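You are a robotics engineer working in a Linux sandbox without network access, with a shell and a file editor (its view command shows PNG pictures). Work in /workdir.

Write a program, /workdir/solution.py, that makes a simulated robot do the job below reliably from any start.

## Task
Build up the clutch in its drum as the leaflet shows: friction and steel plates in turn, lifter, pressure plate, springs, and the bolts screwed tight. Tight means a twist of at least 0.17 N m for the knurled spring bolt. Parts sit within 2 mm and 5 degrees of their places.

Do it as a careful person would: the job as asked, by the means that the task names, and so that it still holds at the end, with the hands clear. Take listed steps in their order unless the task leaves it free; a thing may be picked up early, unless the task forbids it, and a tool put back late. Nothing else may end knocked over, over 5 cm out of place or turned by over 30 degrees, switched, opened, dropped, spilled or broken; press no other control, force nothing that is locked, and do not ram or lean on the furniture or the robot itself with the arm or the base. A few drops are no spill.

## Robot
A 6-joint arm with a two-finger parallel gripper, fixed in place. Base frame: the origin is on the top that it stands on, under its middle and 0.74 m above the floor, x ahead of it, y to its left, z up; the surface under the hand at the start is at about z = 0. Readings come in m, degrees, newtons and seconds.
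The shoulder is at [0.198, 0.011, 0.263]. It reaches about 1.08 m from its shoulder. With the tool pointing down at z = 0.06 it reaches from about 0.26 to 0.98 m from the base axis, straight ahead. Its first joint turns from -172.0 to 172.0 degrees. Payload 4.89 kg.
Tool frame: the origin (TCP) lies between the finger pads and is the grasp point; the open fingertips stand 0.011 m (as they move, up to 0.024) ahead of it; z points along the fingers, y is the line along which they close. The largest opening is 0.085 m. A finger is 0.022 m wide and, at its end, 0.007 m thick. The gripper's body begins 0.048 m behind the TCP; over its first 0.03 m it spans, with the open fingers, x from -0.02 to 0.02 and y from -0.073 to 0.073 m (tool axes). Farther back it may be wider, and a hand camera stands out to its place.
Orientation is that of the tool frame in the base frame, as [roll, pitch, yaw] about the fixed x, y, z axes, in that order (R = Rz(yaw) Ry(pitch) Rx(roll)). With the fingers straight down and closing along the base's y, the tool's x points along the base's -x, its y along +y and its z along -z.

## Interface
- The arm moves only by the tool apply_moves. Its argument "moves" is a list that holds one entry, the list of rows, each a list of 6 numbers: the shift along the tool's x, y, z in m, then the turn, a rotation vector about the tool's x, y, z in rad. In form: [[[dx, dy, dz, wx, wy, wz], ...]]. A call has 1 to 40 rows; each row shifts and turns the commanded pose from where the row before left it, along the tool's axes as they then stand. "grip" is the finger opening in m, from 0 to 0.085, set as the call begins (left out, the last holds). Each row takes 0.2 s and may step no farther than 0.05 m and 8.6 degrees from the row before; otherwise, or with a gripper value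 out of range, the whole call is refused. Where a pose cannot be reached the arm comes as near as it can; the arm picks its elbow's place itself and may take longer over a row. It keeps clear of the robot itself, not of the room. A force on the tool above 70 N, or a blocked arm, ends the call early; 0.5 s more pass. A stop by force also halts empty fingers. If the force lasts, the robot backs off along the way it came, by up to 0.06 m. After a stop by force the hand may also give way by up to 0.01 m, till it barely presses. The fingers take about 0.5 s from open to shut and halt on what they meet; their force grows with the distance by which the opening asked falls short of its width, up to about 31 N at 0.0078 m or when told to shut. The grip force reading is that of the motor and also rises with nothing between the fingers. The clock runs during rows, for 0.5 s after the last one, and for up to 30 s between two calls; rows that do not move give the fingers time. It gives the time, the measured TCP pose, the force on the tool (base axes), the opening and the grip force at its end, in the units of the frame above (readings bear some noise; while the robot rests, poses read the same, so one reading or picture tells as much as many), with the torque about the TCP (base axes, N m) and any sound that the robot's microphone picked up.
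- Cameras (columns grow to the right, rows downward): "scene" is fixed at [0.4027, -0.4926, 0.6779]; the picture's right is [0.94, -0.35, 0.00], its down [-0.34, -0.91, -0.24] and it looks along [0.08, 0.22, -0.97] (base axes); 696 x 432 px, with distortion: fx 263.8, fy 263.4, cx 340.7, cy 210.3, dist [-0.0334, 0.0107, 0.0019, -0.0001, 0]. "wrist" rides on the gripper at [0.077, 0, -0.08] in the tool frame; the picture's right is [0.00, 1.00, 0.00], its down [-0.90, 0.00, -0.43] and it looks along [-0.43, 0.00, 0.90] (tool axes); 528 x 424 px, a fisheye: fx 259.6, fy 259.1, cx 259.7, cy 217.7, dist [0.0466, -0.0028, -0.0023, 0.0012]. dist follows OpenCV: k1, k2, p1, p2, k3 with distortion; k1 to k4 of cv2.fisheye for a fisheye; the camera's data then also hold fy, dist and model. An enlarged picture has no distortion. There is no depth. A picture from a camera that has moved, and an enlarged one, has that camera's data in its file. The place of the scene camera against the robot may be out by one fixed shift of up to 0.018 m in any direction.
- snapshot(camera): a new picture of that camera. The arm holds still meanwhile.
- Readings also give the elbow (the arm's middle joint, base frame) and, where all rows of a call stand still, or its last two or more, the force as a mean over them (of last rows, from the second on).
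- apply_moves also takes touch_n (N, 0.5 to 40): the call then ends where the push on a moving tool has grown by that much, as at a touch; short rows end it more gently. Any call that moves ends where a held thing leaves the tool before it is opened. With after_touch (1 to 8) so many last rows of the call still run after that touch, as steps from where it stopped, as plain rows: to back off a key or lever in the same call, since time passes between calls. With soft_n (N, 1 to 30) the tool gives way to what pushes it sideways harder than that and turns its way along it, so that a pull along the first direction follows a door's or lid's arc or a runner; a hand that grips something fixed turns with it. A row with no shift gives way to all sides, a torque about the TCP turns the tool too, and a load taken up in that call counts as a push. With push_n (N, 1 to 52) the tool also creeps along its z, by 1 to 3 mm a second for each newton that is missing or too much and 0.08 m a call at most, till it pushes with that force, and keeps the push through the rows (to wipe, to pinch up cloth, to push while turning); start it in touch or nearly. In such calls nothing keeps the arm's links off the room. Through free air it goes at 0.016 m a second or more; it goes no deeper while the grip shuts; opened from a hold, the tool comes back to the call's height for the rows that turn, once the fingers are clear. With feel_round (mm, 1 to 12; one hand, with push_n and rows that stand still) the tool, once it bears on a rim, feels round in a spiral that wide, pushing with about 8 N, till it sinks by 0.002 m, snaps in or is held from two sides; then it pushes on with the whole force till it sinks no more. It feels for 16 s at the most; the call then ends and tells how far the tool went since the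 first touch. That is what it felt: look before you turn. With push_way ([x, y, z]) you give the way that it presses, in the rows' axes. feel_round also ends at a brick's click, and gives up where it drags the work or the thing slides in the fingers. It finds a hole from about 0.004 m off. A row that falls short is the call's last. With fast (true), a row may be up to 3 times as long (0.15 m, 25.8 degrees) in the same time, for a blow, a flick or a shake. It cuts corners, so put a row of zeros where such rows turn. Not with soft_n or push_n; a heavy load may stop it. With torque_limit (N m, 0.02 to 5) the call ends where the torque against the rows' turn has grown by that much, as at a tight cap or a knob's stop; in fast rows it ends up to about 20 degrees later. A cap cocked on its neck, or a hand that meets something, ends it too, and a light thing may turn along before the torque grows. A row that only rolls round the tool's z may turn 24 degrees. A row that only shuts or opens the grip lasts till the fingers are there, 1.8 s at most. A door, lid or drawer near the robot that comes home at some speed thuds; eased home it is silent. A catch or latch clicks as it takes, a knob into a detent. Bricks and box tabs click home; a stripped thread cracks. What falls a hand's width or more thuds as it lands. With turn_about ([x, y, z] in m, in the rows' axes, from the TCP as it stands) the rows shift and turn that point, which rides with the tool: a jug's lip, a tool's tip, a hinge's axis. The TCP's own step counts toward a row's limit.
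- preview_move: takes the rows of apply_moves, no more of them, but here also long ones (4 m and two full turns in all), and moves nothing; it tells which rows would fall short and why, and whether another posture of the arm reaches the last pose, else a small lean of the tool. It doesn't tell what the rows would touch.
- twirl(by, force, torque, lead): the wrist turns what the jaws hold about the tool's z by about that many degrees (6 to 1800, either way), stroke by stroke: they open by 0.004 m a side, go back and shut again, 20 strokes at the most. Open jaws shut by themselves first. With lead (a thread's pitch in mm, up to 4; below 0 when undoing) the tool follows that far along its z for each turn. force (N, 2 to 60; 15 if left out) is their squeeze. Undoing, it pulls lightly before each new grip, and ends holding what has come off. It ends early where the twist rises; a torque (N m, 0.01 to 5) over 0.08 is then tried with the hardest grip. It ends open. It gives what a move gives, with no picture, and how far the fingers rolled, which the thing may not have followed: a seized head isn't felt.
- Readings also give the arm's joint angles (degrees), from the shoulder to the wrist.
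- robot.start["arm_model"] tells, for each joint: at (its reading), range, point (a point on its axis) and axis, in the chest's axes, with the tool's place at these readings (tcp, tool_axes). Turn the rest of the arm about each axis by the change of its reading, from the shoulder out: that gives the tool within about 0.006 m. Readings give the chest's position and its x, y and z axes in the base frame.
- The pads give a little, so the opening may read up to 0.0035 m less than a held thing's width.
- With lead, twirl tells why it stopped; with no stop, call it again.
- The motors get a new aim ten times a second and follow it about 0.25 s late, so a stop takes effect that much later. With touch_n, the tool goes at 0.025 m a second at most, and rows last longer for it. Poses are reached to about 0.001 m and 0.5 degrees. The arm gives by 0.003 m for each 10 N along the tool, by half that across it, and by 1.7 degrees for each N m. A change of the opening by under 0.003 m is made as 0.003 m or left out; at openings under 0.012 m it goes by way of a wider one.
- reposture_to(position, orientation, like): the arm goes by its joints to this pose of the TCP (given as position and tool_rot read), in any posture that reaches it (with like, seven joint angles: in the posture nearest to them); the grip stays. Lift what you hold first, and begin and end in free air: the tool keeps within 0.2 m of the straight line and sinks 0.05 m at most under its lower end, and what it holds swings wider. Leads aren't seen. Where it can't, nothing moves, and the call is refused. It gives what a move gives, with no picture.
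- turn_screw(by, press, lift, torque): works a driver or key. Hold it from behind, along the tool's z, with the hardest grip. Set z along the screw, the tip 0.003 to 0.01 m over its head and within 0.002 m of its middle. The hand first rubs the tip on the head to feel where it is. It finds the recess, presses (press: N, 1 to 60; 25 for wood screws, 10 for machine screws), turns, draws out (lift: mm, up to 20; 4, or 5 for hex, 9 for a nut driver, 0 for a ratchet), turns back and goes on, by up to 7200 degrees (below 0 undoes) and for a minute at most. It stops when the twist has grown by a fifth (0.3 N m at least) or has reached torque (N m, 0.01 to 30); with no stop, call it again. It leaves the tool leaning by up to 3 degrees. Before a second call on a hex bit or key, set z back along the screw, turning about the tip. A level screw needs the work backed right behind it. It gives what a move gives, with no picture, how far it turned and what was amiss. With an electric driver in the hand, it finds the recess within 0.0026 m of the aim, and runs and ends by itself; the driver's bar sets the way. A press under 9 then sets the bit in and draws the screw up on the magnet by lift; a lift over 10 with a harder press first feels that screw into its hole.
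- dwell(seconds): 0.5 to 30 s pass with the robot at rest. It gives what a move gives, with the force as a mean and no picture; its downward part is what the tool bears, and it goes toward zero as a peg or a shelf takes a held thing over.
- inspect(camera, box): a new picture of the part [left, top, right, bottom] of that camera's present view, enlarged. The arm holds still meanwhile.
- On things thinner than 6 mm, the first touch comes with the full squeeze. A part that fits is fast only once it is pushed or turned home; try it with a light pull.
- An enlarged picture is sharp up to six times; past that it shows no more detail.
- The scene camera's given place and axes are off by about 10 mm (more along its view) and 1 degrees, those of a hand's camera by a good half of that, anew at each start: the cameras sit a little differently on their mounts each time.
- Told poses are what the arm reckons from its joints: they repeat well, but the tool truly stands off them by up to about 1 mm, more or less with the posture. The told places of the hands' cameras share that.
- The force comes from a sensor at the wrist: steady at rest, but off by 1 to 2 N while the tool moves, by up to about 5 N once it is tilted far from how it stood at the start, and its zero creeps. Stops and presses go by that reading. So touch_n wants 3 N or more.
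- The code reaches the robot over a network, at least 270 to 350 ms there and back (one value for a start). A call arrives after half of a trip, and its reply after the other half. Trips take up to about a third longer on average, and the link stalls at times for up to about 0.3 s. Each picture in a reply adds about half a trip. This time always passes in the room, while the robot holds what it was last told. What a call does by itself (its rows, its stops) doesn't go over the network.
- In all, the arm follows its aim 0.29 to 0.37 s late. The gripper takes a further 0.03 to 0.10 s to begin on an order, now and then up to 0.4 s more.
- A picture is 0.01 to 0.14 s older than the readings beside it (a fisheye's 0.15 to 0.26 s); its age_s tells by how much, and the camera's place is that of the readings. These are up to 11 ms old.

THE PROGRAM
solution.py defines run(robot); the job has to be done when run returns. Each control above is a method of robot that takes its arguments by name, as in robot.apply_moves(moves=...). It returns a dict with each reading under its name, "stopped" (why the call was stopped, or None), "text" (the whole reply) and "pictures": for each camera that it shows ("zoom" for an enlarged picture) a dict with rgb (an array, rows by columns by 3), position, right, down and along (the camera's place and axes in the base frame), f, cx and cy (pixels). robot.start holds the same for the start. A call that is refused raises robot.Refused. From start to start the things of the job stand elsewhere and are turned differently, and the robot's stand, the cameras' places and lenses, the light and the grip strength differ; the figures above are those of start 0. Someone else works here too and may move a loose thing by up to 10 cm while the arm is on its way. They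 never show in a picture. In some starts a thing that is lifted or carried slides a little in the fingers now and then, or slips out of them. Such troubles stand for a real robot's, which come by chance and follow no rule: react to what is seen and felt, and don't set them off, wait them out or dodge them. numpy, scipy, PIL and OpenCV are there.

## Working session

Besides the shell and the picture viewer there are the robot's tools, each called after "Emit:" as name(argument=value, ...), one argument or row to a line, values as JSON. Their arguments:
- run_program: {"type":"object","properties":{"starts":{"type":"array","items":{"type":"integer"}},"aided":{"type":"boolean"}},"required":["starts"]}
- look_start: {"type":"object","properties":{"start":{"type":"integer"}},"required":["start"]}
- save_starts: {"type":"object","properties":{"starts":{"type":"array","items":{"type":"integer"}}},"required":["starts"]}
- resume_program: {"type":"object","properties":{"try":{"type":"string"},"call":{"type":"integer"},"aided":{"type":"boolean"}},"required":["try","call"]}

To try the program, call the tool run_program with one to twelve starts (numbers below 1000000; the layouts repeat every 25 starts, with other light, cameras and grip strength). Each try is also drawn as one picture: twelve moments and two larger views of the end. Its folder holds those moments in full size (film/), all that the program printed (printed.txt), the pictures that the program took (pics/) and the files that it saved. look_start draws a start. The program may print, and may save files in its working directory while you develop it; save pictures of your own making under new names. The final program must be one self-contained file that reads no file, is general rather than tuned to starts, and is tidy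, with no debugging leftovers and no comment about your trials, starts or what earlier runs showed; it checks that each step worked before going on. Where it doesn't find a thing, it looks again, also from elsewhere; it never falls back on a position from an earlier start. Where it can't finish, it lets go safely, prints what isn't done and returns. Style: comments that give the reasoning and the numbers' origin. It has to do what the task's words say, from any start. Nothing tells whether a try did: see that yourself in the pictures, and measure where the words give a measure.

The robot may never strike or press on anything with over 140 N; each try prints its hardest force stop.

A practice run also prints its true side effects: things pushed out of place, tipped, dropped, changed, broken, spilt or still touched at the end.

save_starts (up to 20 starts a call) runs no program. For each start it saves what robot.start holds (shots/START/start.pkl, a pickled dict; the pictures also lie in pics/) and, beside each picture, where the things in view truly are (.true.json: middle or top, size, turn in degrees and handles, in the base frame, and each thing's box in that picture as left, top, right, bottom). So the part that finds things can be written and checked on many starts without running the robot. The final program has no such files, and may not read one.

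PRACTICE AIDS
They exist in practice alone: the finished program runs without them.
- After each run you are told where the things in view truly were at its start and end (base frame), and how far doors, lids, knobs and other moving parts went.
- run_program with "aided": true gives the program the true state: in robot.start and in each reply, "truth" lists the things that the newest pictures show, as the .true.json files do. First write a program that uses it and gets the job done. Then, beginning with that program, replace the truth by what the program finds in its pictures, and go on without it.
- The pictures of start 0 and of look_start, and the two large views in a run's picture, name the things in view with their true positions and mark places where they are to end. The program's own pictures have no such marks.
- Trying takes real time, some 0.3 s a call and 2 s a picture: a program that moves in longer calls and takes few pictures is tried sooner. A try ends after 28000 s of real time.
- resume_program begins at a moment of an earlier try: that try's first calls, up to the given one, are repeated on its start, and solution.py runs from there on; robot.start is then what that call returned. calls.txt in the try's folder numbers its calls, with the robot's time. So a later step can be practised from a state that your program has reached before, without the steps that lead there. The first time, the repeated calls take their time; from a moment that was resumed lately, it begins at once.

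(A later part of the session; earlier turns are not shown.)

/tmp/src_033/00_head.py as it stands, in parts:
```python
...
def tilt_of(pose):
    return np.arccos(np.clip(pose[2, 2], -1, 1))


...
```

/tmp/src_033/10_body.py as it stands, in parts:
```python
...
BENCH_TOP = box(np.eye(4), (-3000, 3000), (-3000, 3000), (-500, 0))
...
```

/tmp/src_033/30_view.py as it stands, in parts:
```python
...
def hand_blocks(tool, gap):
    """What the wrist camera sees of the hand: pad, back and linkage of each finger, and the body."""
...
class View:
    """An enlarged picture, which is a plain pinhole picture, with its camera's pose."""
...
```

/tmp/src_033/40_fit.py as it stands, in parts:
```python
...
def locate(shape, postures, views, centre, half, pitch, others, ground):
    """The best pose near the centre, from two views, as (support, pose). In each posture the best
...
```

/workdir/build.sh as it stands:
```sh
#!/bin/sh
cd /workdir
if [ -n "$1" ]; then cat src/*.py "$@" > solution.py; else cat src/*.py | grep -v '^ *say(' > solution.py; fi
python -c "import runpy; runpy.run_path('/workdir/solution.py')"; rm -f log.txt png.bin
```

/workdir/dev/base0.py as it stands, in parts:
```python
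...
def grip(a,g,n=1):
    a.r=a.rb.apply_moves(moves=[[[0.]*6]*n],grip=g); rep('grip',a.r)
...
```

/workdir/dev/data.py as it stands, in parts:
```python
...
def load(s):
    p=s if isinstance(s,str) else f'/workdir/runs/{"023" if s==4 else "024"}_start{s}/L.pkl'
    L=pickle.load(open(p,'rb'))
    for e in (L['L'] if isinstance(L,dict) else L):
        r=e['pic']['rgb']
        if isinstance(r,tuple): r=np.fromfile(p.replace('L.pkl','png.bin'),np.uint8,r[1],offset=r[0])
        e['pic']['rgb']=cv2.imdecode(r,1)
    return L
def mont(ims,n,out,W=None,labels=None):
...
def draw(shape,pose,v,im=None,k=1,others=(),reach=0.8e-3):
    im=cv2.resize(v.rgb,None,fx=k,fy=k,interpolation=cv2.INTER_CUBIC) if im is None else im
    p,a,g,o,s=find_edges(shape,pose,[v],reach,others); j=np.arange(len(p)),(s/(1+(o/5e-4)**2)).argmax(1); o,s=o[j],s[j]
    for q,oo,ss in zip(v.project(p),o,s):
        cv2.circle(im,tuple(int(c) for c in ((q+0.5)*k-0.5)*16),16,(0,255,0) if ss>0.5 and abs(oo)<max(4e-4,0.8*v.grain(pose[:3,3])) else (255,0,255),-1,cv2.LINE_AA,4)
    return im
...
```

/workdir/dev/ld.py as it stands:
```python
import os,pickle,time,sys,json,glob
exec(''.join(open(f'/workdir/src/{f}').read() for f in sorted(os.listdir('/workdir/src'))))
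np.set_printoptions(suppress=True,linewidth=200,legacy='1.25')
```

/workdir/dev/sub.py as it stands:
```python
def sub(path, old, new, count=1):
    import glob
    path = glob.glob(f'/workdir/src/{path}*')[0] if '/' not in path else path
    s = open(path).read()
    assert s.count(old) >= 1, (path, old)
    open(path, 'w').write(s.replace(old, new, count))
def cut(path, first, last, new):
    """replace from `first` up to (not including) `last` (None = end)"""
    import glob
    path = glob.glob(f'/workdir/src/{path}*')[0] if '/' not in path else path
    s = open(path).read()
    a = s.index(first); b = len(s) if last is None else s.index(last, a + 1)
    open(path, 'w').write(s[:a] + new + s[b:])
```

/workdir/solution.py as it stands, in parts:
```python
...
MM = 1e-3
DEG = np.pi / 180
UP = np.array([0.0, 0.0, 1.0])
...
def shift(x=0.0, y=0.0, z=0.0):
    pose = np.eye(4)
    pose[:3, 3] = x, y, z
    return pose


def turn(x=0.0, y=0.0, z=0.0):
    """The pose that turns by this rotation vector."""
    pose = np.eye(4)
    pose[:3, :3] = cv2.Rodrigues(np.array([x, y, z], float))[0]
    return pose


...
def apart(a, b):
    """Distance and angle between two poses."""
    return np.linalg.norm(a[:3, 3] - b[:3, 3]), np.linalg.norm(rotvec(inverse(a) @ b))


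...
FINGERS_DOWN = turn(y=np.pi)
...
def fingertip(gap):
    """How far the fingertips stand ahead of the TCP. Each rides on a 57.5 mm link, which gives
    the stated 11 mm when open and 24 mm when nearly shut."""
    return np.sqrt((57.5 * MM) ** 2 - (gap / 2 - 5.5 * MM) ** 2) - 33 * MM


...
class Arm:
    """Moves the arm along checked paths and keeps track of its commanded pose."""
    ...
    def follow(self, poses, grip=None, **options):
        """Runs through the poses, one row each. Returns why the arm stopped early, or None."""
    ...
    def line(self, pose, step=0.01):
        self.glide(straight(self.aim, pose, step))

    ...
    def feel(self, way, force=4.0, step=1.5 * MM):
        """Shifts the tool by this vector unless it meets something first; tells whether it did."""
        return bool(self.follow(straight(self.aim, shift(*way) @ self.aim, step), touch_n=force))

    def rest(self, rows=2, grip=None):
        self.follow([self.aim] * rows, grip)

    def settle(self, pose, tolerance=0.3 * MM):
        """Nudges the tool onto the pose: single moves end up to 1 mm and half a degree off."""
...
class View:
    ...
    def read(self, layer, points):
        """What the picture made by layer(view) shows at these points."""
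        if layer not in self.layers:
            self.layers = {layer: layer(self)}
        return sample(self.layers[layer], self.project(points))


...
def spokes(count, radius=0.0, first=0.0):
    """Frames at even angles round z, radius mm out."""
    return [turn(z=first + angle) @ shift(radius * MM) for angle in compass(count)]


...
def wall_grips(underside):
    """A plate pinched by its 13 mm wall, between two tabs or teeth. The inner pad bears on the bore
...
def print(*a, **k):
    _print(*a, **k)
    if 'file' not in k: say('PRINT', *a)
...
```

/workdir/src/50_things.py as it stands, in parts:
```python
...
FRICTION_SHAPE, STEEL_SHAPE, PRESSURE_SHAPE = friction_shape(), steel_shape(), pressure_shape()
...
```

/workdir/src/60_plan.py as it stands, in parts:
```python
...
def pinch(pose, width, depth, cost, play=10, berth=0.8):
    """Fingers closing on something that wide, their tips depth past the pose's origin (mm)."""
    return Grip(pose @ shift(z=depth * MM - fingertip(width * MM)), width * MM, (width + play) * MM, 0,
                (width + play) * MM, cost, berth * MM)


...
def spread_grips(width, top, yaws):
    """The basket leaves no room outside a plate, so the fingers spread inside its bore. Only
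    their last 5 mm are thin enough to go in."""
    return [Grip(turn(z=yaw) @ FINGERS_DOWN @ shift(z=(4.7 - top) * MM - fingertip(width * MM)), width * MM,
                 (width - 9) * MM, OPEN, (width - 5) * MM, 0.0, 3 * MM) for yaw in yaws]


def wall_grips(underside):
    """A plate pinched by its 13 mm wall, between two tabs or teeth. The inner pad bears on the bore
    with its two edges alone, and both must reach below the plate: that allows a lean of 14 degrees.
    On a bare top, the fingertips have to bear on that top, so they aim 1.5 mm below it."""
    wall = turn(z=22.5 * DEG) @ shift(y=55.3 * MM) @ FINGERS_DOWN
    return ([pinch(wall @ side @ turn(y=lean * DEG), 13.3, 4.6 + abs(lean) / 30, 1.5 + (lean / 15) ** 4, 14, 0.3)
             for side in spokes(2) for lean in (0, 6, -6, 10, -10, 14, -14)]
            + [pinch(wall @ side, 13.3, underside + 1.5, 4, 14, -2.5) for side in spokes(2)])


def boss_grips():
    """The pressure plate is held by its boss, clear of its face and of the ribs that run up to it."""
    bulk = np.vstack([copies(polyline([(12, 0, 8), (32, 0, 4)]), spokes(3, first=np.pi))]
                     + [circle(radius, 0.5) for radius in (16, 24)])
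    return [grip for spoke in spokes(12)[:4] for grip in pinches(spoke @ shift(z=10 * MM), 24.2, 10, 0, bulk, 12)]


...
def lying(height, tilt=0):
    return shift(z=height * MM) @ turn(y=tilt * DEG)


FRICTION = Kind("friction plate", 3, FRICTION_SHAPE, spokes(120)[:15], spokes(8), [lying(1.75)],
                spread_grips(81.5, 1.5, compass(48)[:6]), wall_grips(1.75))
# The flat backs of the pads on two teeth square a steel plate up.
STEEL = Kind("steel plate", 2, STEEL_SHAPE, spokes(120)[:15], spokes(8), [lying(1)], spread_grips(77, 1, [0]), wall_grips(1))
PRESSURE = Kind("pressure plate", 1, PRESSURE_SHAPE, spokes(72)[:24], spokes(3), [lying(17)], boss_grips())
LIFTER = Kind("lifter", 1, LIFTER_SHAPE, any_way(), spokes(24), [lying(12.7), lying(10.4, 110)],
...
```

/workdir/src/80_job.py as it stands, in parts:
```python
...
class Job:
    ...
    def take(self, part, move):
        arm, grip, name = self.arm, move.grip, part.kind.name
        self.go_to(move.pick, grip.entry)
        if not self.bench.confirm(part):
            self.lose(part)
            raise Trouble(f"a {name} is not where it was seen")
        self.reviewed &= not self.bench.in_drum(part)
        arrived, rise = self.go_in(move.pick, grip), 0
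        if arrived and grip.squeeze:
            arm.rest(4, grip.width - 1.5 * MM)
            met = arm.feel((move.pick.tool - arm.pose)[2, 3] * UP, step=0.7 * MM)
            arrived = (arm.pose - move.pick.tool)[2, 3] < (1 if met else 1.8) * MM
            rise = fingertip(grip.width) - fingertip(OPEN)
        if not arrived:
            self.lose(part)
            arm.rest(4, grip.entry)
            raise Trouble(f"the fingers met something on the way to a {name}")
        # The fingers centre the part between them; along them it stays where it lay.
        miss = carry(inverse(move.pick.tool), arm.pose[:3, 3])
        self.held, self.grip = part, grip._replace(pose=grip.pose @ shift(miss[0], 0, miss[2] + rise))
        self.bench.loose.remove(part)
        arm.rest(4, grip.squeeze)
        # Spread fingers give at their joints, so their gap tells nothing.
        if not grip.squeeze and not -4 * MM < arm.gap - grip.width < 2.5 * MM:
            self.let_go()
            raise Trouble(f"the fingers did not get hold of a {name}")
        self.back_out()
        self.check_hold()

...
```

```bash
cd /workdir; grep -n -B5 -A22 "PRINT Setback: the part left" runs/033_start34/log.txt | grep -v drift | cut -c1-200; sed -n 141,147p runs/034_start29/log.txt | cut -c1-220
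cat > dev/exp.py <<'E'

def run(robot):
    arm = Arm(robot)
    def plate():
        r = robot.snapshot(camera='wrist')
        t = min([t for t in r['truth'] if t['name'] == 'steel plate'], key=lambda t: np.linalg.norm(t['centre'] - arm.pose[:3, 3]))
        return t
    def tell(s): print(s, (arm.pose[:3, 3] / MM).round(1), arm.force, round(arm.gap / MM, 1), arm.reply['finger_force'], arm.reply['stopped'])
    def goto(pose, gap):
        arm.line(shift(z=0.06 - arm.pose[2, 3]) @ arm.aim); arm.rest(4, gap)
        arm.line(shift(z=0.06 - pose[2, 3]) @ pose); arm.line(shift(z=0.006) @ pose); arm.settle(shift(z=0.006) @ pose)
    def best(frame):
        t = plate(); pose = shift(*t['centre']) @ turn(z=t['yaw'] * DEG)
        return min((pose @ s @ frame for s in spokes(8)), key=lambda p: apart(p, arm.pose)[1])
    def lift(open_to):
        arm.feel(0.02 * UP, 15); t = plate(); tell(f"   lifted {t['centre'][2]} tilt {t['tilt']}")
        arm.feel(-0.018 * UP, 4); arm.rest(4, open_to)
    arm.line(shift(z=0.04) @ arm.aim)
    for press, gap in ((4, 12.9), (4, 12.3), (12, 12.3), (25, 11)):
      try:
        goto(best(wall_grips(1)[-1].pose), 0.021)
        arm.feel(-0.015 * UP, press, 0.7 * MM); tell(f'pinch {press} {gap}')
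        arm.rest(4, (gap + 3.2) * MM); tell('  near'); arm.rest(4, gap * MM); tell('  shut')
        lift(0.025)
      except Trouble as e: print(e)
    for press, gap in ((4, 78), (4, 79.5), (10, 82), (14, 85)):
      try:
        goto(best(FINGERS_DOWN @ shift(z=MM - fingertip(0.072))), 0.072)
        arm.feel(-0.015 * UP, 4, 0.7 * MM); arm.rest(4, 0.075); arm.feel(-0.008 * UP, press, 0.7 * MM); tell(f'spread {press} {gap}')
        arm.rest(4, gap * MM); tell('  spread')
        lift(0.070)
      except Trouble as e: print(e)
E
cat src/*.py | grep -v '^ *say(' > solution.py; cat dev/exp.py >> solution.py
```

```text
138-671 c271 p83    . apply_moves  [551.6  15.4  26.9] F [0.6, -0.1, 0.7] Tz -0.03 gap 80.1 stopped in row 5: the force on the tool changed by 
139-674 c272 p83    . apply_moves {'grip': 0.0725} [551.6  15.3  30.1] F [-1.4, -0.4, 6.5] Tz 0.01 gap 71.1  
140-674 c272 p83 ! take Trouble the fingers met something on the way to a friction plate 
141-674 c272 p83 PRINT Setback: the fingers met something on the way to a friction plate.
142-675 c273 p83    . apply_moves  [551.4  14.9  36.2] F [0.5, -0.2, 0.1] Tz 0.0 gap 73.5 stopped in row 3: the held thing left the tool; th 
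143:675 c273 p83 PRINT Setback: the part left the fingers.
144-678 c274 p83    . apply_moves  [550.9  14.9  69.4] F [0.2, -0.2, -0.4] Tz -0.01 gap 73.5  
145-678 c274 p83 > find_again friction plate [551.   14.8  15. ]
146-684 c278 p85   examine [friction plate] [551.   14.8  15. ] -> friction plate(550.9 15.1 15.6 y44 t0){err [-0.1  0.1 -0.4] y-91 t0}
147-684 c278 p85 > search [friction plate]
148-684 c278 p85   plan friction plate(550.9 15.1 15.6 y44 t0){err [-0.1  0.1 -0.4] y-91 t0} -> Move(0.6 w82 g0.0 <0.6 lean0 cam+0.0 s1 way1.0> <0.0 lean0 cam-0.0 s1 way1.0>)
149-684 c278 p85 > take friction plate(550.9 15.1 15.6 y44 t0){err [-0.1  0.1 -0.4] y-91 t0} Move(0.6 w82 g0.0 <0.6 lean0 cam+0.0 s1 way1.0> <0.0 lean0 cam-0.0 s1 way1.0>)
150-693 c280 p86     confirm 0.75 0.2 0.3
151-698 c281 p86    . apply_moves  [551.1  15.2  33.9] F [0.3, 0.1, 0.4] Tz -0.01 gap 72.4  
152-706 c287 p86    . apply_moves  [551.3  15.5  29.7] F [-0.3, 0.1, 0.8] Tz 0.0 gap 72.4 stopped in row 4: the force on the tool changed by 
153-708 c288 p86    . apply_moves {'grip': 0.08} [551.3  15.5  29.6] F [0.4, 0.2, 0.1] Tz 0.0 gap 80.5  
154-711 c289 p86    . apply_moves  [551.   15.7  24.9] F [0.2, 0.0, -0.1] Tz -0.01 gap 80.5  
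155-713 c290 p86    . apply_moves {'grip': 0.085} [551.   15.7  24.7] F [0.0, -0.2, -0.4] Tz -0.02 gap 85.1  
156-716 c291 p86    . apply_moves  [551.1  14.7  69.1] F [0.1, -0.1, -0.4] Tz -0.04 gap 85.1  
157-716 c292 p87     hold [0.85 0.85] [ 0.2 -0.1  0.2] [-0.  0. -0.] {err [-0.2  0.2  0.2] y-91 t0} {err [-0.2  0.4  0. ] y-91 t0} (550.8 14.4 61.0 y-136 t0)
158-716 c292 p87 > put (607.9 240.5 66.5 y-45 t0) Seat
159-723 c294 p88     hold [0.75 0.77] [-0.2 -0.2  0.2] [-0. -0.  0.] {err [ 0.2 -0.2 -0.2] y45 t0} {err [ 0.4 -0.3 -0.3] y45 t0} (607.4 240.7 108.7 y0 t0)
161-739 c303 p89    . apply_moves  [608.  240.1  73.3] F [0.4, 0.1, -0.4] Tz -0.01 gap 85.1  
162-740 c304 p89    . apply_moves {'grip': 0.0765} [608.  240.1  73.3] F [0.4, -0.2, -0.4] Tz -0.02 gap 75.2  
163-744 c305 p89    . apply_moves  [606.1 240.3 118.7] F [0.4, -0.1, -0.3] Tz -0.01 gap 75.2  
738 c289 p89     drift [-0.2 -0.3] 0.89
738 c289 p89     sits friction plate 0.83 (0.1 -0.1 -0.7 y-0 t0) {err [ 0.1 -0.1  0.1] y-90 t0}
738 c289 p89   plan steel plate(533.7 -402.9 1.0 y32 t0){err [ 0.7  0.1 -0. ] y-13 t0} -> None
738 c289 p89 > take steel plate(533.7 -402.9 1.0 y32 t0){err [ 0.7  0.1 -0. ] y-13 t0} Move(4.9 w13 g4.0 <0.9 lean0 cam-0.0 s1 way1.0> <0.0 lean0 cam-0.0 s1 way1.0>)
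748 c291 p89    . reposture_to  [573.7 -39.1 183. ] F [0.0, -0.3, 0.8] Tz 0.06 gap 85.1  
755 c293 p90     confirm 0.88 0.3 0.1
762 c296 p90    . apply_moves  [ 488.9 -371.3   31.8] F [0.2, 1.0, 0.7] Tz 0.03 gap 27.5  
```

Emit:
resume_program(
  try="034_start29",
  call=300,
  aided=true,
)

```text
start 29: the program ran to its end; ended at 1018 s after 124 calls; force stops 0; side effects: none; picture: runs/035_start29/film.png
truly, at the start (base frame, m): friction plate middle [0.348, -0.037, 0.016], turned -46.0 degrees; steel plate middle [0.229, 0.085, 0.015], turned -35.0 degrees; friction plate middle [0.468, 0.081, 0.016], turned -24.0 degrees; steel plate middle [0.35, 0.202, 0.015], turned -13.0 degrees; friction plate middle [0.805, -0.198, 0.016], turned 7.0 degrees; clutch lifter middle [0.771, -0.199, 0.02], turned 25.0 degrees; pressure plate middle [0.956, -0.307, 0.016], turned -51.0 degrees; clutch spring middle [0.66, -0.32, 0.016], turned 91.0 degrees; clutch spring middle [0.586, -0.274, 0.008], turned 63.0 degrees; clutch spring middle [0.683, -0.525, 0.008], turned 75.0 degrees; knurled spring bolt middle [0.397, -0.196, 0.012], turned -137.0 degrees; knurled spring bolt middle [0.874, -0.453, 0.012], turned -26.0 degrees; knurled spring bolt middle [0.514, -0.282, 0.012], turned 101.0 degrees; small parts stand middle [0.711, -0.357, 0.015], turned -45.0 degrees
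truly, at the end (base frame, m): friction plate middle [0.573, -0.134, 0.047], turned -90.0 degrees; friction plate middle [0.404, -0.305, 0.002], turned -24.0 degrees; steel plate middle [0.538, -0.409, 0.001], turned -11.0 degrees; friction plate middle [0.573, -0.134, 0.042], turned 0.0 degrees; clutch lifter middle [0.771, -0.199, 0.02], turned 25.0 degrees; pressure plate middle [0.956, -0.307, 0.016], turned -51.0 degrees; clutch spring middle [0.66, -0.32, 0.016], turned 91.0 degrees; clutch spring middle [0.683, -0.525, 0.008], turned 75.0 degrees; knurled spring bolt middle [0.397, -0.196, 0.012], turned -137.0 degrees; knurled spring bolt middle [0.874, -0.453, 0.012], turned -26.0 degrees; knurled spring bolt middle [0.514, -0.282, 0.012], turned 101.0 degrees; small parts stand middle [0.711, -0.357, 0.015], turned -45.0 degrees; ribbed drip mat middle [0.805, -0.198, 0.007], turned -37.0 degrees
 [0.2 0.6 1.6] 20.8 0.1 stopped in row 11: the force on the tool changed by as much as was asked; the commanded pose now lies on the row's line, as far along as the tool got
  near [ 577.9 -435.3   24.5] [0.35 0.77 1.4 ] 15.7 0.1 None
  shut [ 578.1 -435.5   26.1] [-0.52  1.51  4.21] 12.5 0.0 None
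   lifted 0.001 tilt 0 [ 577.4 -435.    43.5] [ 0.1  0.7 -0.6] 12.2 0.0 None
pinch 12 12.3 [ 579.6 -436.6   24.1] [-0.4  0.8  1.6] 21.1 0.2 stopped in row 16: the force on the tool changed by as much as was asked; the commanded pose now lies on the row's line, as far along as the tool got
  near [ 579.6 -436.5   24.3] [-0.39  0.68  1.38] 15.4 0.3 None
the part left the fingers
pinch 25 11 [ 580.2 -436.8   24.2] [-0.8  1.8  3.1] 20.8 0.1 stopped in row 22: the force on the tool changed by as much as was asked; the commanded pose now lies on the row's line, as far along as the tool got
  near [ 580.1 -436.5   25.4] [-0.42 -0.2   3.29] 14.1 0.1 None
  shut [ 579.9 -436.8   26.1] [-0.98  1.38  5.86] 11.2 0.0 None
   lifted 0.001 tilt 0 [ 579.5 -436.5   43.4] [ 0.2  1.2 -0.7] 10.9 0.0 None
spread 4 78 [ 537.5 -407.6   14.5] [-0.3  0.4  1.5] 75.5 0.1 stopped in row 6: the force on the tool changed by as much as was asked; the commanded pose now lies on the row's line, as far along as the tool got
  spread [ 537.5 -407.6   14.7] [-0.3   0.72  1.55] 78.7 0.1 None
   lifted 0.001 tilt 0 [ 537.1 -407.2   33.7] [-0.7  1.1 -0.6] 78.7 0.1 None
spread 4 79.5 [ 536.6 -408.5   14.9] [-0.3  1.1  1.1] 75.2 0.7 stopped in row 6: the force on the tool changed by as much as was asked; the commanded pose now lies on the row's line, as far along as the tool got
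  spread [ 536.6 -408.5   14.9] [-0.34  1.11  0.39] 80.0 0.0 None
   lifted 0.001 tilt 0 [ 536.5 -408.6   34. ] [-0.6  0.7 -0.4] 80.0 0.0 None
spread 10 82 [ 537.2 -409.1   16.5] [-0.3  1.3  6.3] 69.1 2.1 stopped in row 10: the force on the tool changed by as much as was asked; the commanded pose now lies on the row's line, as far along as the tool got
  spread [ 537.1 -408.6   13.9] [0.22 0.84 1.77] 82.9 1.0 None
   lifted 0.001 tilt 0 [ 536.9 -408.6   33.9] [0.3 0.6 0. ] 82.6 0.3 None
spread 14 85 [ 537.2 -409.    15.6] [-2.9  4.  10.4] 73.3 7.0 stopped in row 9: the force on the tool changed by as much as was asked; the commanded pose now lies on the row's line, as far along as the tool got
  spread [ 537.1 -409.3   14.3] [0.   1.2  1.16] 85.1 0.1 None
   lifted 0.001 tilt 0 [ 536.7 -408.9   33.4] [0.2 0.4 0. ] 85.1 0.0 None
```

```bash
cd /workdir; python - <<'E'
exec(open('dev/sub.py').read())
sub('dev/exp.py',"t['name'] == 'steel plate'","t['name'] == NAME[0] and t['centre'][2] < 0.04")
cut('dev/exp.py',"    for press, gap in ((4, 12.9)",None,'''    NAME = ['steel plate']
    for name, deep, gap, lean in (('steel', 3, 12.9, 0), ('steel', 7, 12.6, 0), ('steel', 3, 12.3, 40), ('friction', 1, 0, 0), ('friction', 1, 11, 0)):
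      try:
        NAME[0] = name + ' plate'
        pose = best(wall_grips(1)[-1].pose)
        if lean: pose = shift(z=0.008) @ pose @ shift(z=0.0245) @ turn(y=lean * DEG) @ shift(z=-0.0245) @ shift(-0.008)
        goto(pose, 0.021)
        arm.feel(-0.015 * UP, 4, 0.7 * MM); arm.rest(4, 16 * MM)
        arm.follow([shift(z=-deep * MM) @ arm.aim] * 4); tell(f'{name} {deep} {gap} {lean}')
        arm.rest(4, gap * MM); tell('  shut')
        lift(0.025)
      except Trouble as e: print(e)
''')
sub('dev/exp.py',", arm.reply['stopped'])",", (arm.reply['stopped'] or '')[:30])")
E
cat src/*.py | grep -v '^ *say(' > solution.py; cat dev/exp.py >> solution.py
```

```text
(no output)
```

Emit:
resume_program(
  try="034_start29",
  call=300,
  aided=true,
)

```text
start 29: the program ran to its end; ended at 912 s after 72 calls; force stops 0; side effects: none; picture: runs/036_start29/film.png
truly, at the start (base frame, m): friction plate middle [0.348, -0.037, 0.016], turned -46.0 degrees; steel plate middle [0.229, 0.085, 0.015], turned -35.0 degrees; friction plate middle [0.468, 0.081, 0.016], turned -24.0 degrees; steel plate middle [0.35, 0.202, 0.015], turned -13.0 degrees; friction plate middle [0.805, -0.198, 0.016], turned 7.0 degrees; clutch lifter middle [0.771, -0.199, 0.02], turned 25.0 degrees; pressure plate middle [0.956, -0.307, 0.016], turned -51.0 degrees; clutch spring middle [0.66, -0.32, 0.016], turned 91.0 degrees; clutch spring middle [0.586, -0.274, 0.008], turned 63.0 degrees; clutch spring middle [0.683, -0.525, 0.008], turned 75.0 degrees; knurled spring bolt middle [0.397, -0.196, 0.012], turned -137.0 degrees; knurled spring bolt middle [0.874, -0.453, 0.012], turned -26.0 degrees; knurled spring bolt middle [0.514, -0.282, 0.012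], turned 101.0 degrees; small parts stand middle [0.711, -0.357, 0.015], turned -45.0 degrees
truly, at the end (base frame, m): friction plate middle [0.573, -0.134, 0.047], turned -90.0 degrees; friction plate middle [0.404, -0.305, 0.002], turned -24.0 degrees; steel plate middle [0.542, -0.406, 0.001], turned -14.0 degrees; friction plate middle [0.573, -0.134, 0.042], turned 0.0 degrees; clutch lifter middle [0.771, -0.199, 0.02], turned 25.0 degrees; pressure plate middle [0.956, -0.307, 0.016], turned -51.0 degrees; clutch spring middle [0.66, -0.32, 0.016], turned 91.0 degrees; clutch spring middle [0.586, -0.274, 0.008], turned 63.0 degrees; clutch spring middle [0.683, -0.525, 0.008], turned 75.0 degrees; knurled spring bolt middle [0.397, -0.196, 0.012], turned -137.0 degrees; knurled spring bolt middle [0.874, -0.453, 0.012], turned -26.0 degrees; knurled spring bolt middle [0.514, -0.282, 0.012], turned 101.0 degrees; small parts stand middle [0.711, -0.357, 0.015], turned -45.0 degrees; ribbed drip mat middle [0.805, -0.198, 0.007], turned -37.0 degrees; ribbed drip mat middle [0.349, 0.083, 0.007], turned -46.0 degrees
steel 3 12.9 0 [ 577.9 -435.3   24.3] [-1.85  2.01  7.62] 16.0 0.3 
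  shut [ 579.  -436.4   26.1] [-0.98  1.78 11.12] 13.1 0.4 
   lifted 0.001 tilt 0 [ 578.  -435.5   40.6] [-0.3  0.5 -0.3] 12.8 0.0 
steel 7 12.6 0 [ 578.5 -435.3   24.5] [-3.55  4.85 16.04] 16.6 2.1 
  shut [ 578.6 -435.7   25.9] [-1.78  4.16 18.77] 11.2 3.6 
the part left the fingers
steel 3 12.3 40 [ 592.2 -418.5   25.6] [-1.85  1.81  7.74] 16.0 0.7 
  shut [ 592.4 -418.7   25.9] [-1.57  0.85  8.29] 15.4 16.5 
the part left the fingers
friction 1 0 0 [ 441.9 -344.9   24.5] [0.   1.31 3.3 ] 16.3 0.3 
  shut [ 441.7 -345.2   24.5] [-0.79  1.89  4.  ] 14.1 24.7 
   lifted 0.02 tilt 0 [ 441.9 -344.8   42.8] [-0.5  0.4 -0.4] 14.1 24.2 
friction 1 11 0 [ 441.9 -345.1   24.2] [-0.31  1.89  3.57] 16.0 0.1 
  shut [ 441.9 -345.1   24.3] [-0.39  2.08  3.86] 14.1 19.5 
   lifted 0.02 tilt 0 [ 441.8 -345.1   42.9] [ 0.   1.  -1.1] 14.1 19.8
```

```bash
cd /workdir; python - <<'E'
exec(open('dev/sub.py').read())
sub('dev/exp.py',"(('steel', 3, 12.9, 0), ('steel', 7, 12.6, 0), ('steel', 3, 12.3, 40), ('friction', 1, 0, 0), ('friction', 1, 11, 0))","[('steel', 1.5, g, l) for l in (4, 12, 30, 50) for g in (12.3, 0)]")
sub('dev/exp.py',"shift(-0.008)","shift(0.0105)")
sub('dev/exp.py',"shift(z=0.008) @ pose","shift(z=0.002) @ pose")
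sub('dev/exp.py',"except Trouble as e: print(e)","except Trouble as e: tell('   left')")
E
cat src/*.py | grep -v '^ *say(' > solution.py; cat dev/exp.py >> solution.py
```

```text
(no output)
```

Emit:
resume_program(
  try="034_start29",
  call=300,
  aided=true,
)

```text
start 29: the program ran to its end; ended at 991 s after 118 calls; force stops 0; side effects: none; picture: runs/037_start29/film.png
truly, at the start (base frame, m): friction plate middle [0.348, -0.037, 0.016], turned -46.0 degrees; steel plate middle [0.229, 0.085, 0.015], turned -35.0 degrees; friction plate middle [0.468, 0.081, 0.016], turned -24.0 degrees; steel plate middle [0.35, 0.202, 0.015], turned -13.0 degrees; friction plate middle [0.805, -0.198, 0.016], turned 7.0 degrees; clutch lifter middle [0.771, -0.199, 0.02], turned 25.0 degrees; pressure plate middle [0.956, -0.307, 0.016], turned -51.0 degrees; clutch spring middle [0.66, -0.32, 0.016], turned 91.0 degrees; clutch spring middle [0.586, -0.274, 0.008], turned 63.0 degrees; clutch spring middle [0.683, -0.525, 0.008], turned 75.0 degrees; knurled spring bolt middle [0.397, -0.196, 0.012], turned -137.0 degrees; knurled spring bolt middle [0.874, -0.453, 0.012], turned -26.0 degrees; knurled spring bolt middle [0.514, -0.282, 0.012], turned 101.0 degrees; small parts stand middle [0.711, -0.357, 0.015], turned -45.0 degrees
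truly, at the end (base frame, m): friction plate middle [0.573, -0.134, 0.047], turned -90.0 degrees; friction plate middle [0.404, -0.305, 0.002], turned -24.0 degrees; steel plate middle [0.544, -0.405, 0.001], turned -20.0 degrees; pressure plate middle [0.956, -0.307, 0.016], turned -51.0 degrees; clutch spring middle [0.586, -0.274, 0.008], turned 63.0 degrees; clutch spring middle [0.683, -0.525, 0.008], turned 75.0 degrees; knurled spring bolt middle [0.397, -0.196, 0.012], turned -137.0 degrees; knurled spring bolt middle [0.874, -0.453, 0.012], turned -26.0 degrees; knurled spring bolt middle [0.514, -0.282, 0.012], turned 101.0 degrees; small parts stand middle [0.711, -0.357, 0.015], turned -45.0 degrees; ribbed drip mat middle [0.805, -0.198, 0.007], turned -37.0 degrees
steel 1.5 12.3 4 [ 572.7 -442.8   25.9] [-1.01  1.47  3.92] 16.0 0.8 
  shut [ 573.  -443.2   26.5] [-0.3   0.39  5.3 ] 12.2 0.0 
   lifted 0.001 tilt 0 [ 572.6 -442.7   43.7] [ 0.1  1.2 -0.6] 12.2 0.0 
steel 1.5 0 4 [ 574.1 -443.7   25.9] [-0.72  1.67  3.97] 16.3 0.4 
  shut [ 574.2 -443.7   26.7] [-1.13  2.21  6.79] 0.0 16.0 
   left [ 573.8 -443.4   29.7] [0.1 1.1 0. ] 0.0 19.2 stopped in row 5: the held thi
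steel 1.5 12.3 12 [ 576.6 -440.2   26. ] [-0.66  1.95  4.78] 16.0 0.9 
   left [ 576.6 -440.    26.1] [-0.21  2.17  5.38] 12.5 0.5 stopped in row 4: the held thi
steel 1.5 0 12 [ 576.6 -440.1   26. ] [-1.42  1.78  5.54] 15.7 0.1 
  shut [ 577.1 -440.3   27.6] [-1.23  1.89  8.08] 0.0 15.2 
   left [ 576.3 -440.1   30.9] [-0.4  0.4  0.4] 0.0 19.1 stopped in row 5: the held thi
steel 1.5 12.3 30 [ 581.6 -433.5   26.7] [-0.67  1.29  5.26] 16.0 0.0 
  shut [ 581.8 -433.4   26.8] [-0.66  1.42  5.87] 12.5 8.7 
   left [ 581.  -433.1   30.3] [0.6 0.3 0.2] 12.5 0.0 stopped in row 5: the held thi
steel 1.5 0 30 [ 581.  -433.9   26.7] [0.15 1.25 4.75] 15.4 0.0 
  shut [ 581.2 -433.9   26.9] [-0.52  1.46  5.77] 12.2 25.1 
   lifted 0.001 tilt 0 [ 581.2 -433.8   28.2] [0.8 0.9 3.5] 0.0 15.0 stopped in row 3: the force on
steel 1.5 12.3 50 [ 593.5 -432.7   24. ] [0.81 0.22 3.41] 16.0 0.1 
  shut [ 593.8 -432.8   24. ] [0.56 0.26 5.65] 12.5 10.0 
   lifted 0.001 tilt 0 [ 593.6 -433.    42.5] [1.  0.7 0.8] 12.2 0.2 
steel 1.5 0 50 [ 593.7 -432.4   24.1] [0.25 0.83 5.43] 16.3 0.7 
  shut [ 593.9 -432.1   24.2] [-0.5   1.44  6.63] 12.5 25.2 
   lifted 0.018 tilt 1 [ 592.4 -432.7   42.3] [ 0.3  0.8 -1.2] 12.2 25.3
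```

```bash
cd /workdir; python - <<'E'
exec(open('dev/sub.py').read())
sub('dev/exp.py',"for l in (4, 12, 30, 50) for g in (12.3, 0)]","for l in (43, 50, 57, 63, 50, 57, 63, 43) for g in (0,)]")
sub('dev/exp.py',"arm.feel(0.02 * UP, 15); t","arm.feel(0.045 * UP, 15, 4 * MM); a = arm.aim; arm.line(shift(0.03, 0.05, 0.04) @ a, 0.035); arm.line(a, 0.035); t")
sub('dev/exp.py',"arm.feel(-0.018 * UP, 4)","arm.feel(-0.043 * UP, 4)")
sub('dev/exp.py',"; arm.rest(4, 16 * MM)\n        arm.follow([shift(z=-deep * MM) @ arm.aim] * 4);",";")
sub('dev/exp.py',"goto(pose, 0.021)","goto(pose, 0.027)")
E
cat src/*.py | grep -v '^ *say(' > solution.py; cat dev/exp.py >> solution.py
```

```text
(no output)
```

Emit:
resume_program(
  try="034_start29",
  call=300,
  aided=true,
)

```text
start 29: the program ran to its end; ended at 996 s after 117 calls; force stops 0; side effects: none; picture: runs/038_start29/film.png
truly, at the start (base frame, m): friction plate middle [0.348, -0.037, 0.016], turned -46.0 degrees; steel plate middle [0.229, 0.085, 0.015], turned -35.0 degrees; friction plate middle [0.468, 0.081, 0.016], turned -24.0 degrees; steel plate middle [0.35, 0.202, 0.015], turned -13.0 degrees; friction plate middle [0.805, -0.198, 0.016], turned 7.0 degrees; clutch lifter middle [0.771, -0.199, 0.02], turned 25.0 degrees; pressure plate middle [0.956, -0.307, 0.016], turned -51.0 degrees; clutch spring middle [0.66, -0.32, 0.016], turned 91.0 degrees; clutch spring middle [0.586, -0.274, 0.008], turned 63.0 degrees; clutch spring middle [0.683, -0.525, 0.008], turned 75.0 degrees; knurled spring bolt middle [0.397, -0.196, 0.012], turned -137.0 degrees; knurled spring bolt middle [0.874, -0.453, 0.012], turned -26.0 degrees; knurled spring bolt middle [0.514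, -0.282, 0.012], turned 101.0 degrees; small parts stand middle [0.711, -0.357, 0.015], turned -45.0 degrees
truly, at the end (base frame, m): friction plate middle [0.573, -0.134, 0.047], turned -90.0 degrees; friction plate middle [0.404, -0.305, 0.002], turned -24.0 degrees; steel plate middle [0.539, -0.398, 0.001], turned -23.0 degrees; pressure plate middle [0.956, -0.307, 0.016], turned -51.0 degrees; clutch spring middle [0.586, -0.274, 0.008], turned 63.0 degrees; clutch spring middle [0.683, -0.525, 0.008], turned 75.0 degrees; knurled spring bolt middle [0.397, -0.196, 0.012], turned -137.0 degrees; knurled spring bolt middle [0.874, -0.453, 0.012], turned -26.0 degrees; knurled spring bolt middle [0.514, -0.282, 0.012], turned 101.0 degrees; small parts stand middle [0.719, -0.357, 0.015], turned -45.0 degrees; ribbed drip mat middle [0.805, -0.198, 0.007], turned -37.0 degrees
steel 1.5 0 43 [ 583.  -428.3   24.8] [0.5 0.6 1.6] 27.5 0.6 stopped in row 14: the force o
  shut [ 583.2 -428.2   25.7] [1.09 0.46 2.92] 12.2 25.0 
   left [ 582.8 -427.7   33.4] [0.7 0.2 0. ] 0.0 20.2 stopped in row 3: the held thi
steel 1.5 0 50 [ 585.3 -426.2   23.9] [ 0.8 -0.1  1.2] 26.9 0.0 stopped in row 14: the force o
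  shut [ 586.5 -425.7   25.6] [1.27 1.32 4.3 ] 0.0 14.6 
   left [ 585.3 -426.5   34.3] [0.9 0.2 0.2] 0.0 20.8 stopped in row 3: the held thi
steel 1.5 0 57 [ 586.8 -425.4   25.7] [-0.4  0.8  1.5] 26.9 0.1 stopped in row 8: the force on
  shut [ 586.8 -425.4   25.9] [0.07 0.15 1.21] 0.0 20.1 
   lifted 0.001 tilt 0 [ 587.  -425.6   70.3] [1.27 0.62 0.31] 0.0 19.9 
steel 1.5 0 63 [ 588.6 -421.8   30. ] [-0.6  0.7  4.2] 28.2 0.1 stopped in row 6: the force on
  shut [ 589.3 -421.8   31.4] [-0.51 -0.12  8.02] 0.0 20.4 
   lifted 0.001 tilt 0 [ 588.1 -422.5   75.4] [1.5  0.6  0.88] 0.0 20.2 
steel 1.5 0 50 [ 585.1 -427.9   23.8] [1.7 0.9 1.4] 28.2 0.0 stopped in row 14: the force o
  shut [ 586.2 -427.3   25.6] [1.91 1.53 4.63] 0.0 15.3 
   left [ 585.4 -427.7   34.5] [ 0.3  0.8 -0.2] 0.0 20.0 stopped in row 4: the held thi
steel 1.5 0 57 [ 588.3 -426.6   24.3] [-0.4  0.1  1.7] 26.9 0.0 stopped in row 9: the force on
  shut [ 588.4 -426.5   24.6] [0.34 0.23 1.2 ] 0.0 20.0 
   lifted 0.001 tilt 0 [ 587.9 -426.3   69.2] [1.19 0.44 0.99] 0.0 20.2 
steel 1.5 0 63 [ 589.3 -421.8   28.3] [ 1.1 -0.5  6.2] 28.2 0.1 stopped in row 5: the force on
  shut [ 589.9 -422.3   29. ] [-0.73  0.54  8.21] 0.0 20.5 
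   lifted 0.001 tilt 0 [ 589.9 -421.9   74.1] [1.37 0.21 0.96] 0.0 19.9 
steel 1.5 0 43 [ 584.5 -430.1   24.9] [0.2 0.7 1.6] 28.2 0.1 stopped in row 13: the force o
  shut [ 584.8 -430.4   25.8] [ 1.12 -0.03  2.78] 12.2 24.8 
   left [ 584.7 -430.    33.5] [1.1 0.6 0.2] 0.0 20.1 stopped in row 3: the held thi
```

```bash
cd /workdir; python - <<'E'
exec(open('dev/sub.py').read())
sub('dev/exp.py',"[('steel', 1.5, g, l) for l in (43, 50, 57, 63, 50, 57, 63, 43) for g in (0,)]","[('steel', d, 0, l) for l in (50, 44, 50) for d in (1.5, 3, 6)]")
sub('dev/exp.py',"arm.feel(-0.015 * UP, 4, 0.7 * MM);","arm.feel(-0.015 * UP, 4, 0.7 * MM); arm.rest(4, 16 * MM); arm.follow([shift(z=-deep * MM) @ arm.aim] * 4);")
sub('dev/exp.py',"goto(pose, 0.027)","goto(pose, 0.021)")
E
cat src/*.py | grep -v '^ *say(' > solution.py; cat dev/exp.py >> solution.py
```

```text
(no output)
```

Emit:
resume_program(
  try="034_start29",
  call=300,
  aided=true,
)

```text
start 29: the program crashed; ended at 805 s after 19 calls; force stops 0; side effects: steel plate is still touched; picture: runs/039_start29/film.png
truly, at the start (base frame, m): friction plate middle [0.348, -0.037, 0.016], turned -46.0 degrees; steel plate middle [0.229, 0.085, 0.015], turned -35.0 degrees; friction plate middle [0.468, 0.081, 0.016], turned -24.0 degrees; steel plate middle [0.35, 0.202, 0.015], turned -13.0 degrees; friction plate middle [0.805, -0.198, 0.016], turned 7.0 degrees; clutch lifter middle [0.771, -0.199, 0.02], turned 25.0 degrees; pressure plate middle [0.956, -0.307, 0.016], turned -51.0 degrees; clutch spring middle [0.66, -0.32, 0.016], turned 91.0 degrees; clutch spring middle [0.586, -0.274, 0.008], turned 63.0 degrees; clutch spring middle [0.683, -0.525, 0.008], turned 75.0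 degrees; knurled spring bolt middle [0.397, -0.196, 0.012], turned -137.0 degrees; knurled spring bolt middle [0.874, -0.453, 0.012], turned -26.0 degrees; knurled spring bolt middle [0.514, -0.282, 0.012], turned 101.0 degrees; small parts stand middle [0.711, -0.357, 0.015], turned -45.0 degrees
truly, at the end (base frame, m): friction plate middle [0.573, -0.134, 0.047], turned -90.0 degrees; friction plate middle [0.404, -0.305, 0.002], turned -24.0 degrees; steel plate middle [0.534, -0.4, 0.043], turned -16.0 degrees; pressure plate middle [0.956, -0.307, 0.016], turned -51.0 degrees; clutch spring middle [0.586, -0.274, 0.008], turned 63.0 degrees; clutch spring middle [0.683, -0.525, 0.008], turned 75.0 degrees; knurled spring bolt middle [0.397, -0.196, 0.012], turned -137.0 degrees; knurled spring bolt middle [0.874, -0.453, 0.012], turned -26.0 degrees; knurled spring bolt middle [0.514, -0.282, 0.012], turned 101.0 degrees; small parts stand middle [0.711, -0.357, 0.015], turned -45.0 degrees; ribbed drip mat middle [0.805, -0.198, 0.007], turned -37.0 degrees
steel 1.5 0 50 [ 584.7 -425.2   24. ] [0.52 1.34 4.69] 16.0 0.9 
  shut [ 584.9 -425.1   24. ] [0.06 1.59 5.68] 12.5 24.7 
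Traceback (most recent call last):
  File "solution.py", line 2296, in run
    lift(0.025)
    ~~~~^^^^^^^
  File "solution.py", line 2284, in lift
    arm.feel(0.045 * UP, 15, 4 * MM); a = arm.aim; arm.line(shift(0.03, 0.05, 0.04) @ a, 0.035); arm.line(a, 0.035); t = plate(); tell(f"   lifted {t['centre'][2]} tilt {t['tilt']}")
                                                                                                                         ~~~~~^^
  File "solution.py", line 2274, in plate
    t = min([t for t in r['truth'] if t['name'] == NAME[0] and t['centre'][2] < 0.04], key=lambda t: np.linalg.norm(t['centre'] - arm.pose[:3, 3]))
ValueError: min() iterable argument is empty
```

```bash
cd /workdir; python - <<'E'
exec(open('dev/sub.py').read())
sub('dev/exp.py'," and t['centre'][2] < 0.04","")
E
cat src/*.py | grep -v '^ *say(' > solution.py; cat dev/exp.py >> solution.py
```

```text
(no output)
```

Emit:
resume_program(
  try="034_start29",
  call=300,
  aided=true,
)

```text
start 29: the program ran to its end; ended at 1049 s after 146 calls; force stops 0; side effects: none; picture: runs/040_start29/film.png
truly, at the start (base frame, m): friction plate middle [0.348, -0.037, 0.016], turned -46.0 degrees; steel plate middle [0.229, 0.085, 0.015], turned -35.0 degrees; friction plate middle [0.468, 0.081, 0.016], turned -24.0 degrees; steel plate middle [0.35, 0.202, 0.015], turned -13.0 degrees; friction plate middle [0.805, -0.198, 0.016], turned 7.0 degrees; clutch lifter middle [0.771, -0.199, 0.02], turned 25.0 degrees; pressure plate middle [0.956, -0.307, 0.016], turned -51.0 degrees; clutch spring middle [0.66, -0.32, 0.016], turned 91.0 degrees; clutch spring middle [0.586, -0.274, 0.008], turned 63.0 degrees; clutch spring middle [0.683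, -0.525, 0.008], turned 75.0 degrees; knurled spring bolt middle [0.397, -0.196, 0.012], turned -137.0 degrees; knurled spring bolt middle [0.874, -0.453, 0.012], turned -26.0 degrees; knurled spring bolt middle [0.514, -0.282, 0.012], turned 101.0 degrees; small parts stand middle [0.711, -0.357, 0.015], turned -45.0 degrees
truly, at the end (base frame, m): friction plate middle [0.573, -0.134, 0.047], turned -90.0 degrees; friction plate middle [0.404, -0.305, 0.002], turned -24.0 degrees; steel plate middle [0.55, -0.387, 0.001], turned -46.0 degrees; friction plate middle [0.573, -0.134, 0.042], turned 0.0 degrees; pressure plate middle [0.956, -0.307, 0.016], turned -51.0 degrees; clutch spring middle [0.66, -0.32, 0.016], turned 91.0 degrees; clutch spring middle [0.586, -0.274, 0.008], turned 63.0 degrees; clutch spring middle [0.683, -0.525, 0.008], turned 75.0 degrees; knurled spring bolt middle [0.397, -0.196, 0.012], turned -137.0 degrees; knurled spring bolt middle [0.874, -0.453, 0.012], turned -26.0 degrees; knurled spring bolt middle [0.514, -0.282, 0.012], turned 101.0 degrees; small parts stand middle [0.711, -0.357, 0.015], turned -45.0 degrees
steel 1.5 0 50 [ 584.9 -425.3   24. ] [-0.34  0.86  5.1 ] 16.0 0.1 
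  shut [ 585.3 -425.2   23.9] [-0.79  1.32  5.96] 12.5 25.0 
   lifted 0.042 tilt 2 [ 584.5 -425.8   67.7] [1.34 0.8  0.03] 12.2 24.1 
   left [ 584.4 -426.4   44.2] [0.7 0.8 0. ] 0.0 20.2 stopped in row 17: the held th
steel 3 0 50 [ 584.1 -425.3   24.2] [-1.11  2.15  7.87] 15.7 0.0 
  shut [ 584.1 -425.2   24.2] [0.87 1.21 7.62] 12.5 24.5 
   lifted 0.041 tilt 1 [ 583.4 -425.8   65.8] [ 0.52  0.17 -0.26] 12.2 25.1 
steel 6 0 50 [ 582.6 -426.5   23.9] [-2.95  4.16 14.92] 16.6 1.1 
  shut [ 583.4 -426.6   23.8] [-1.89  3.91 15.32] 12.5 24.8 
   lifted 0.037 tilt 2 [ 582.4 -427.    63.1] [ 0.99  0.56 -0.07] 12.2 24.6 
steel 1.5 0 44 [ 578.7 -431.    25.4] [0.39 1.27 2.8 ] 16.0 0.6 
  shut [ 579.1 -430.9   25.7] [-0.03  1.86  5.84] 12.2 24.9 
   left [ 578.7 -431.8   33.6] [ 0.4  0.9 -0.3] 0.0 20.1 stopped in row 3: the held thi
steel 3 0 44 [ 579.5 -431.4   25.2] [-1.21  1.88  8.11] 16.0 0.0 
  shut [ 580.  -431.9   25.3] [0.46 1.07 7.84] 12.2 24.3 
   lifted 0.001 tilt 0 [ 579.3 -431.6   26.8] [0.54 1.02 2.46] 0.0 15.3 
steel 6 0 44 [ 583.8 -436.7   25. ] [-3.87  3.91 14.8 ] 16.3 0.7 
  shut [ 584.5 -437.5   25.4] [-1.68  1.04 14.51] 12.5 25.1 
   left [ 583.3 -436.    32.9] [ 0.4  1.3 -0.1] 0.0 20.3 stopped in row 5: the held thi
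steel 1.5 0 50 [ 585.8 -436.1   24.1] [-0.23  0.81  4.13] 16.0 0.0 
  shut [ 586.2 -436.4   24.1] [-0.65  1.14  6.16] 12.5 25.5 
   left [ 585.5 -436.1   68. ] [ 1.03  0.52 -0.08] 0.0 20.1 stopped in row 5: the held thi
steel 3 0 50 [ 582.9 -432.5   24.2] [-1.57  1.96  8.29] 16.3 0.7 
  shut [ 583.4 -432.1   24.2] [-0.29  2.19  8.63] 12.5 24.7 
   lifted 0.04 tilt 3 [ 582.1 -432.2   66.3] [ 0.68  0.35 -0.33] 12.2 24.6 
   left [ 582.  -432.8   25.9] [0.9 0.4 1. ] 0.0 15.0 stopped in row 29: the held th
   left [ 582.  -432.6   42.5] [0.8 1.2 0.2] 0.0 20.2 stopped in row 3: the held thi
```

```bash
cd /workdir; export OMP_NUM_THREADS=1; python - <<'E'
exec(open('dev/sub.py').read())
cut('60',"def wall_grips(underside):","\n\ndef boss_grips",'''def wall_grips(underside, slant):
    """A plate pinched by its 13 mm wall, between two tabs or teeth. The inner pad bears on the bore
    with its two edges alone, and both must reach below the plate: that allows a lean of 14 degrees.
    On a bare top, the fingertips have to go right down to the plate's underside; a plate as thin
    as the steel ones is then caught only by the pads' corners, with the hand at a slant."""
    wall = turn(z=22.5 * DEG) @ shift(y=55.3 * MM) @ FINGERS_DOWN
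    corners = [shift(z=underside * MM) @ turn(y=angle * DEG) @ shift(np.sign(angle) * 10.5 * MM) for angle in {slant, -slant}]
    return ([pinch(wall @ side @ turn(y=lean * DEG), 13.3, 4.6 + abs(lean) / 30, 1.5 + (lean / 15) ** 4, 14, 0.3)
             for side in spokes(2) for lean in (0, 6, -6, 10, -10, 14, -14)]
            + [pinch(wall @ side @ corner, 13.3, 0, 4, 7, -2) for side in spokes(2) for corner in corners])
''')
sub('60',"wall_grips(1.75))","wall_grips(1.75, 0))")
sub('60',"[lying(1)], spread_grips(77, 1, [0]), wall_grips(1))","[lying(1)],\n             spread_grips(77, 1, [0]), wall_grips(1, 50))")
sub('80',"        # The fingers centre the part between them;","""        if grip.berth < 0:
            # Fingertips that merely rest on a bare top ride up over a plate; 2.5 mm more is a push of 8 N.
            arm.follow([shift(z=-2.5 * MM) @ arm.aim] * 4)
        # The fingers centre the part between them;""")
E
./build.sh dev/log.py
cat > dev/tiltt.py <<'E'
exec(open('/workdir/dev/data.py').read())
run='runs/034_start37'; L=pickle.load(open(run+'/L.pkl','rb'))
def view(i):
    e=L['L'][i]; r=e['pic']['rgb']; p=dict(e['pic'],rgb=cv2.imdecode(np.fromfile(f'{run}/png.bin',np.uint8,r[1],offset=r[0]),1))
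    return View(p,e['fix'],hand_blocks(e['tool'],e['gap']),e['target'])
pairs=[(i,i+1) for i,e in enumerate(L['L'][:-1]) if i>90 and 'examine' in e['by'] and np.allclose(e['target'],L['L'][i+1]['target']) and np.linalg.norm(e['target'][:2]-[.737,-.31])<0.03][:8]
if __name__=='__main__':
    print(pairs,[t for t in L['L'][pairs[0][0]]['truth'] if 'pressure' in t['name']])
    ims=[]
    for p in pairs:
        vs=[view(i) for i in p]; t=time.time()
        s,pose=locate(PRESSURE_SHAPE,PRESSURE.postures,vs,vs[0].target,0.02,1.1*MM,[],[BENCH_TOP])
        print(p,(vs[0].target/MM).round(),round(s,2),(pose[:3,3]/MM).round(),round(tilt_of(pose)/DEG),round(time.time()-t,1))
        ims+=[draw(PRESSURE_SHAPE,pose,v) for v in vs]
    mont(ims[:4],4,'/tmp/a.png',W=400)
E
python dev/tiltt.py
```

```text
[(94, 95), (96, 97), (110, 111), (112, 113), (126, 127), (128, 129), (142, 143), (159, 160)] [{'name': 'pressure plate', 'centre': [0.737, -0.31, 0.032], 'size': [0.123, 0.123, 0.032], 'yaw': -173.0, 'tilt': 23, 'foot_top_z': [-0.012, 0.075]}]
(94, 95) [ 736. -311.   15.] 0.28 [ 742. -311.   31.] 2 0.6
(96, 97) [ 739. -311.   33.] 0.29 [ 742. -310.   33.] 7 0.5
(110, 111) [ 742. -308.   15.] 0.39 [ 738. -311.   31.] 14 0.6
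(112, 113) [ 738. -311.   31.] 0.31 [ 737. -311.   30.] 3 0.5
(126, 127) [ 728. -310.   15.] 0.25 [ 741. -311.   32.] 4 0.6
(128, 129) [ 739. -311.   32.] 0.29 [ 742. -310.   33.] 6 0.6
(142, 143) [ 731. -316.   15.] 0.3 [ 737. -311.   27.] 4 0.6
(159, 160) [ 728. -304.   15.] 0.3 [ 741. -310.   31.] 7 0.6
```

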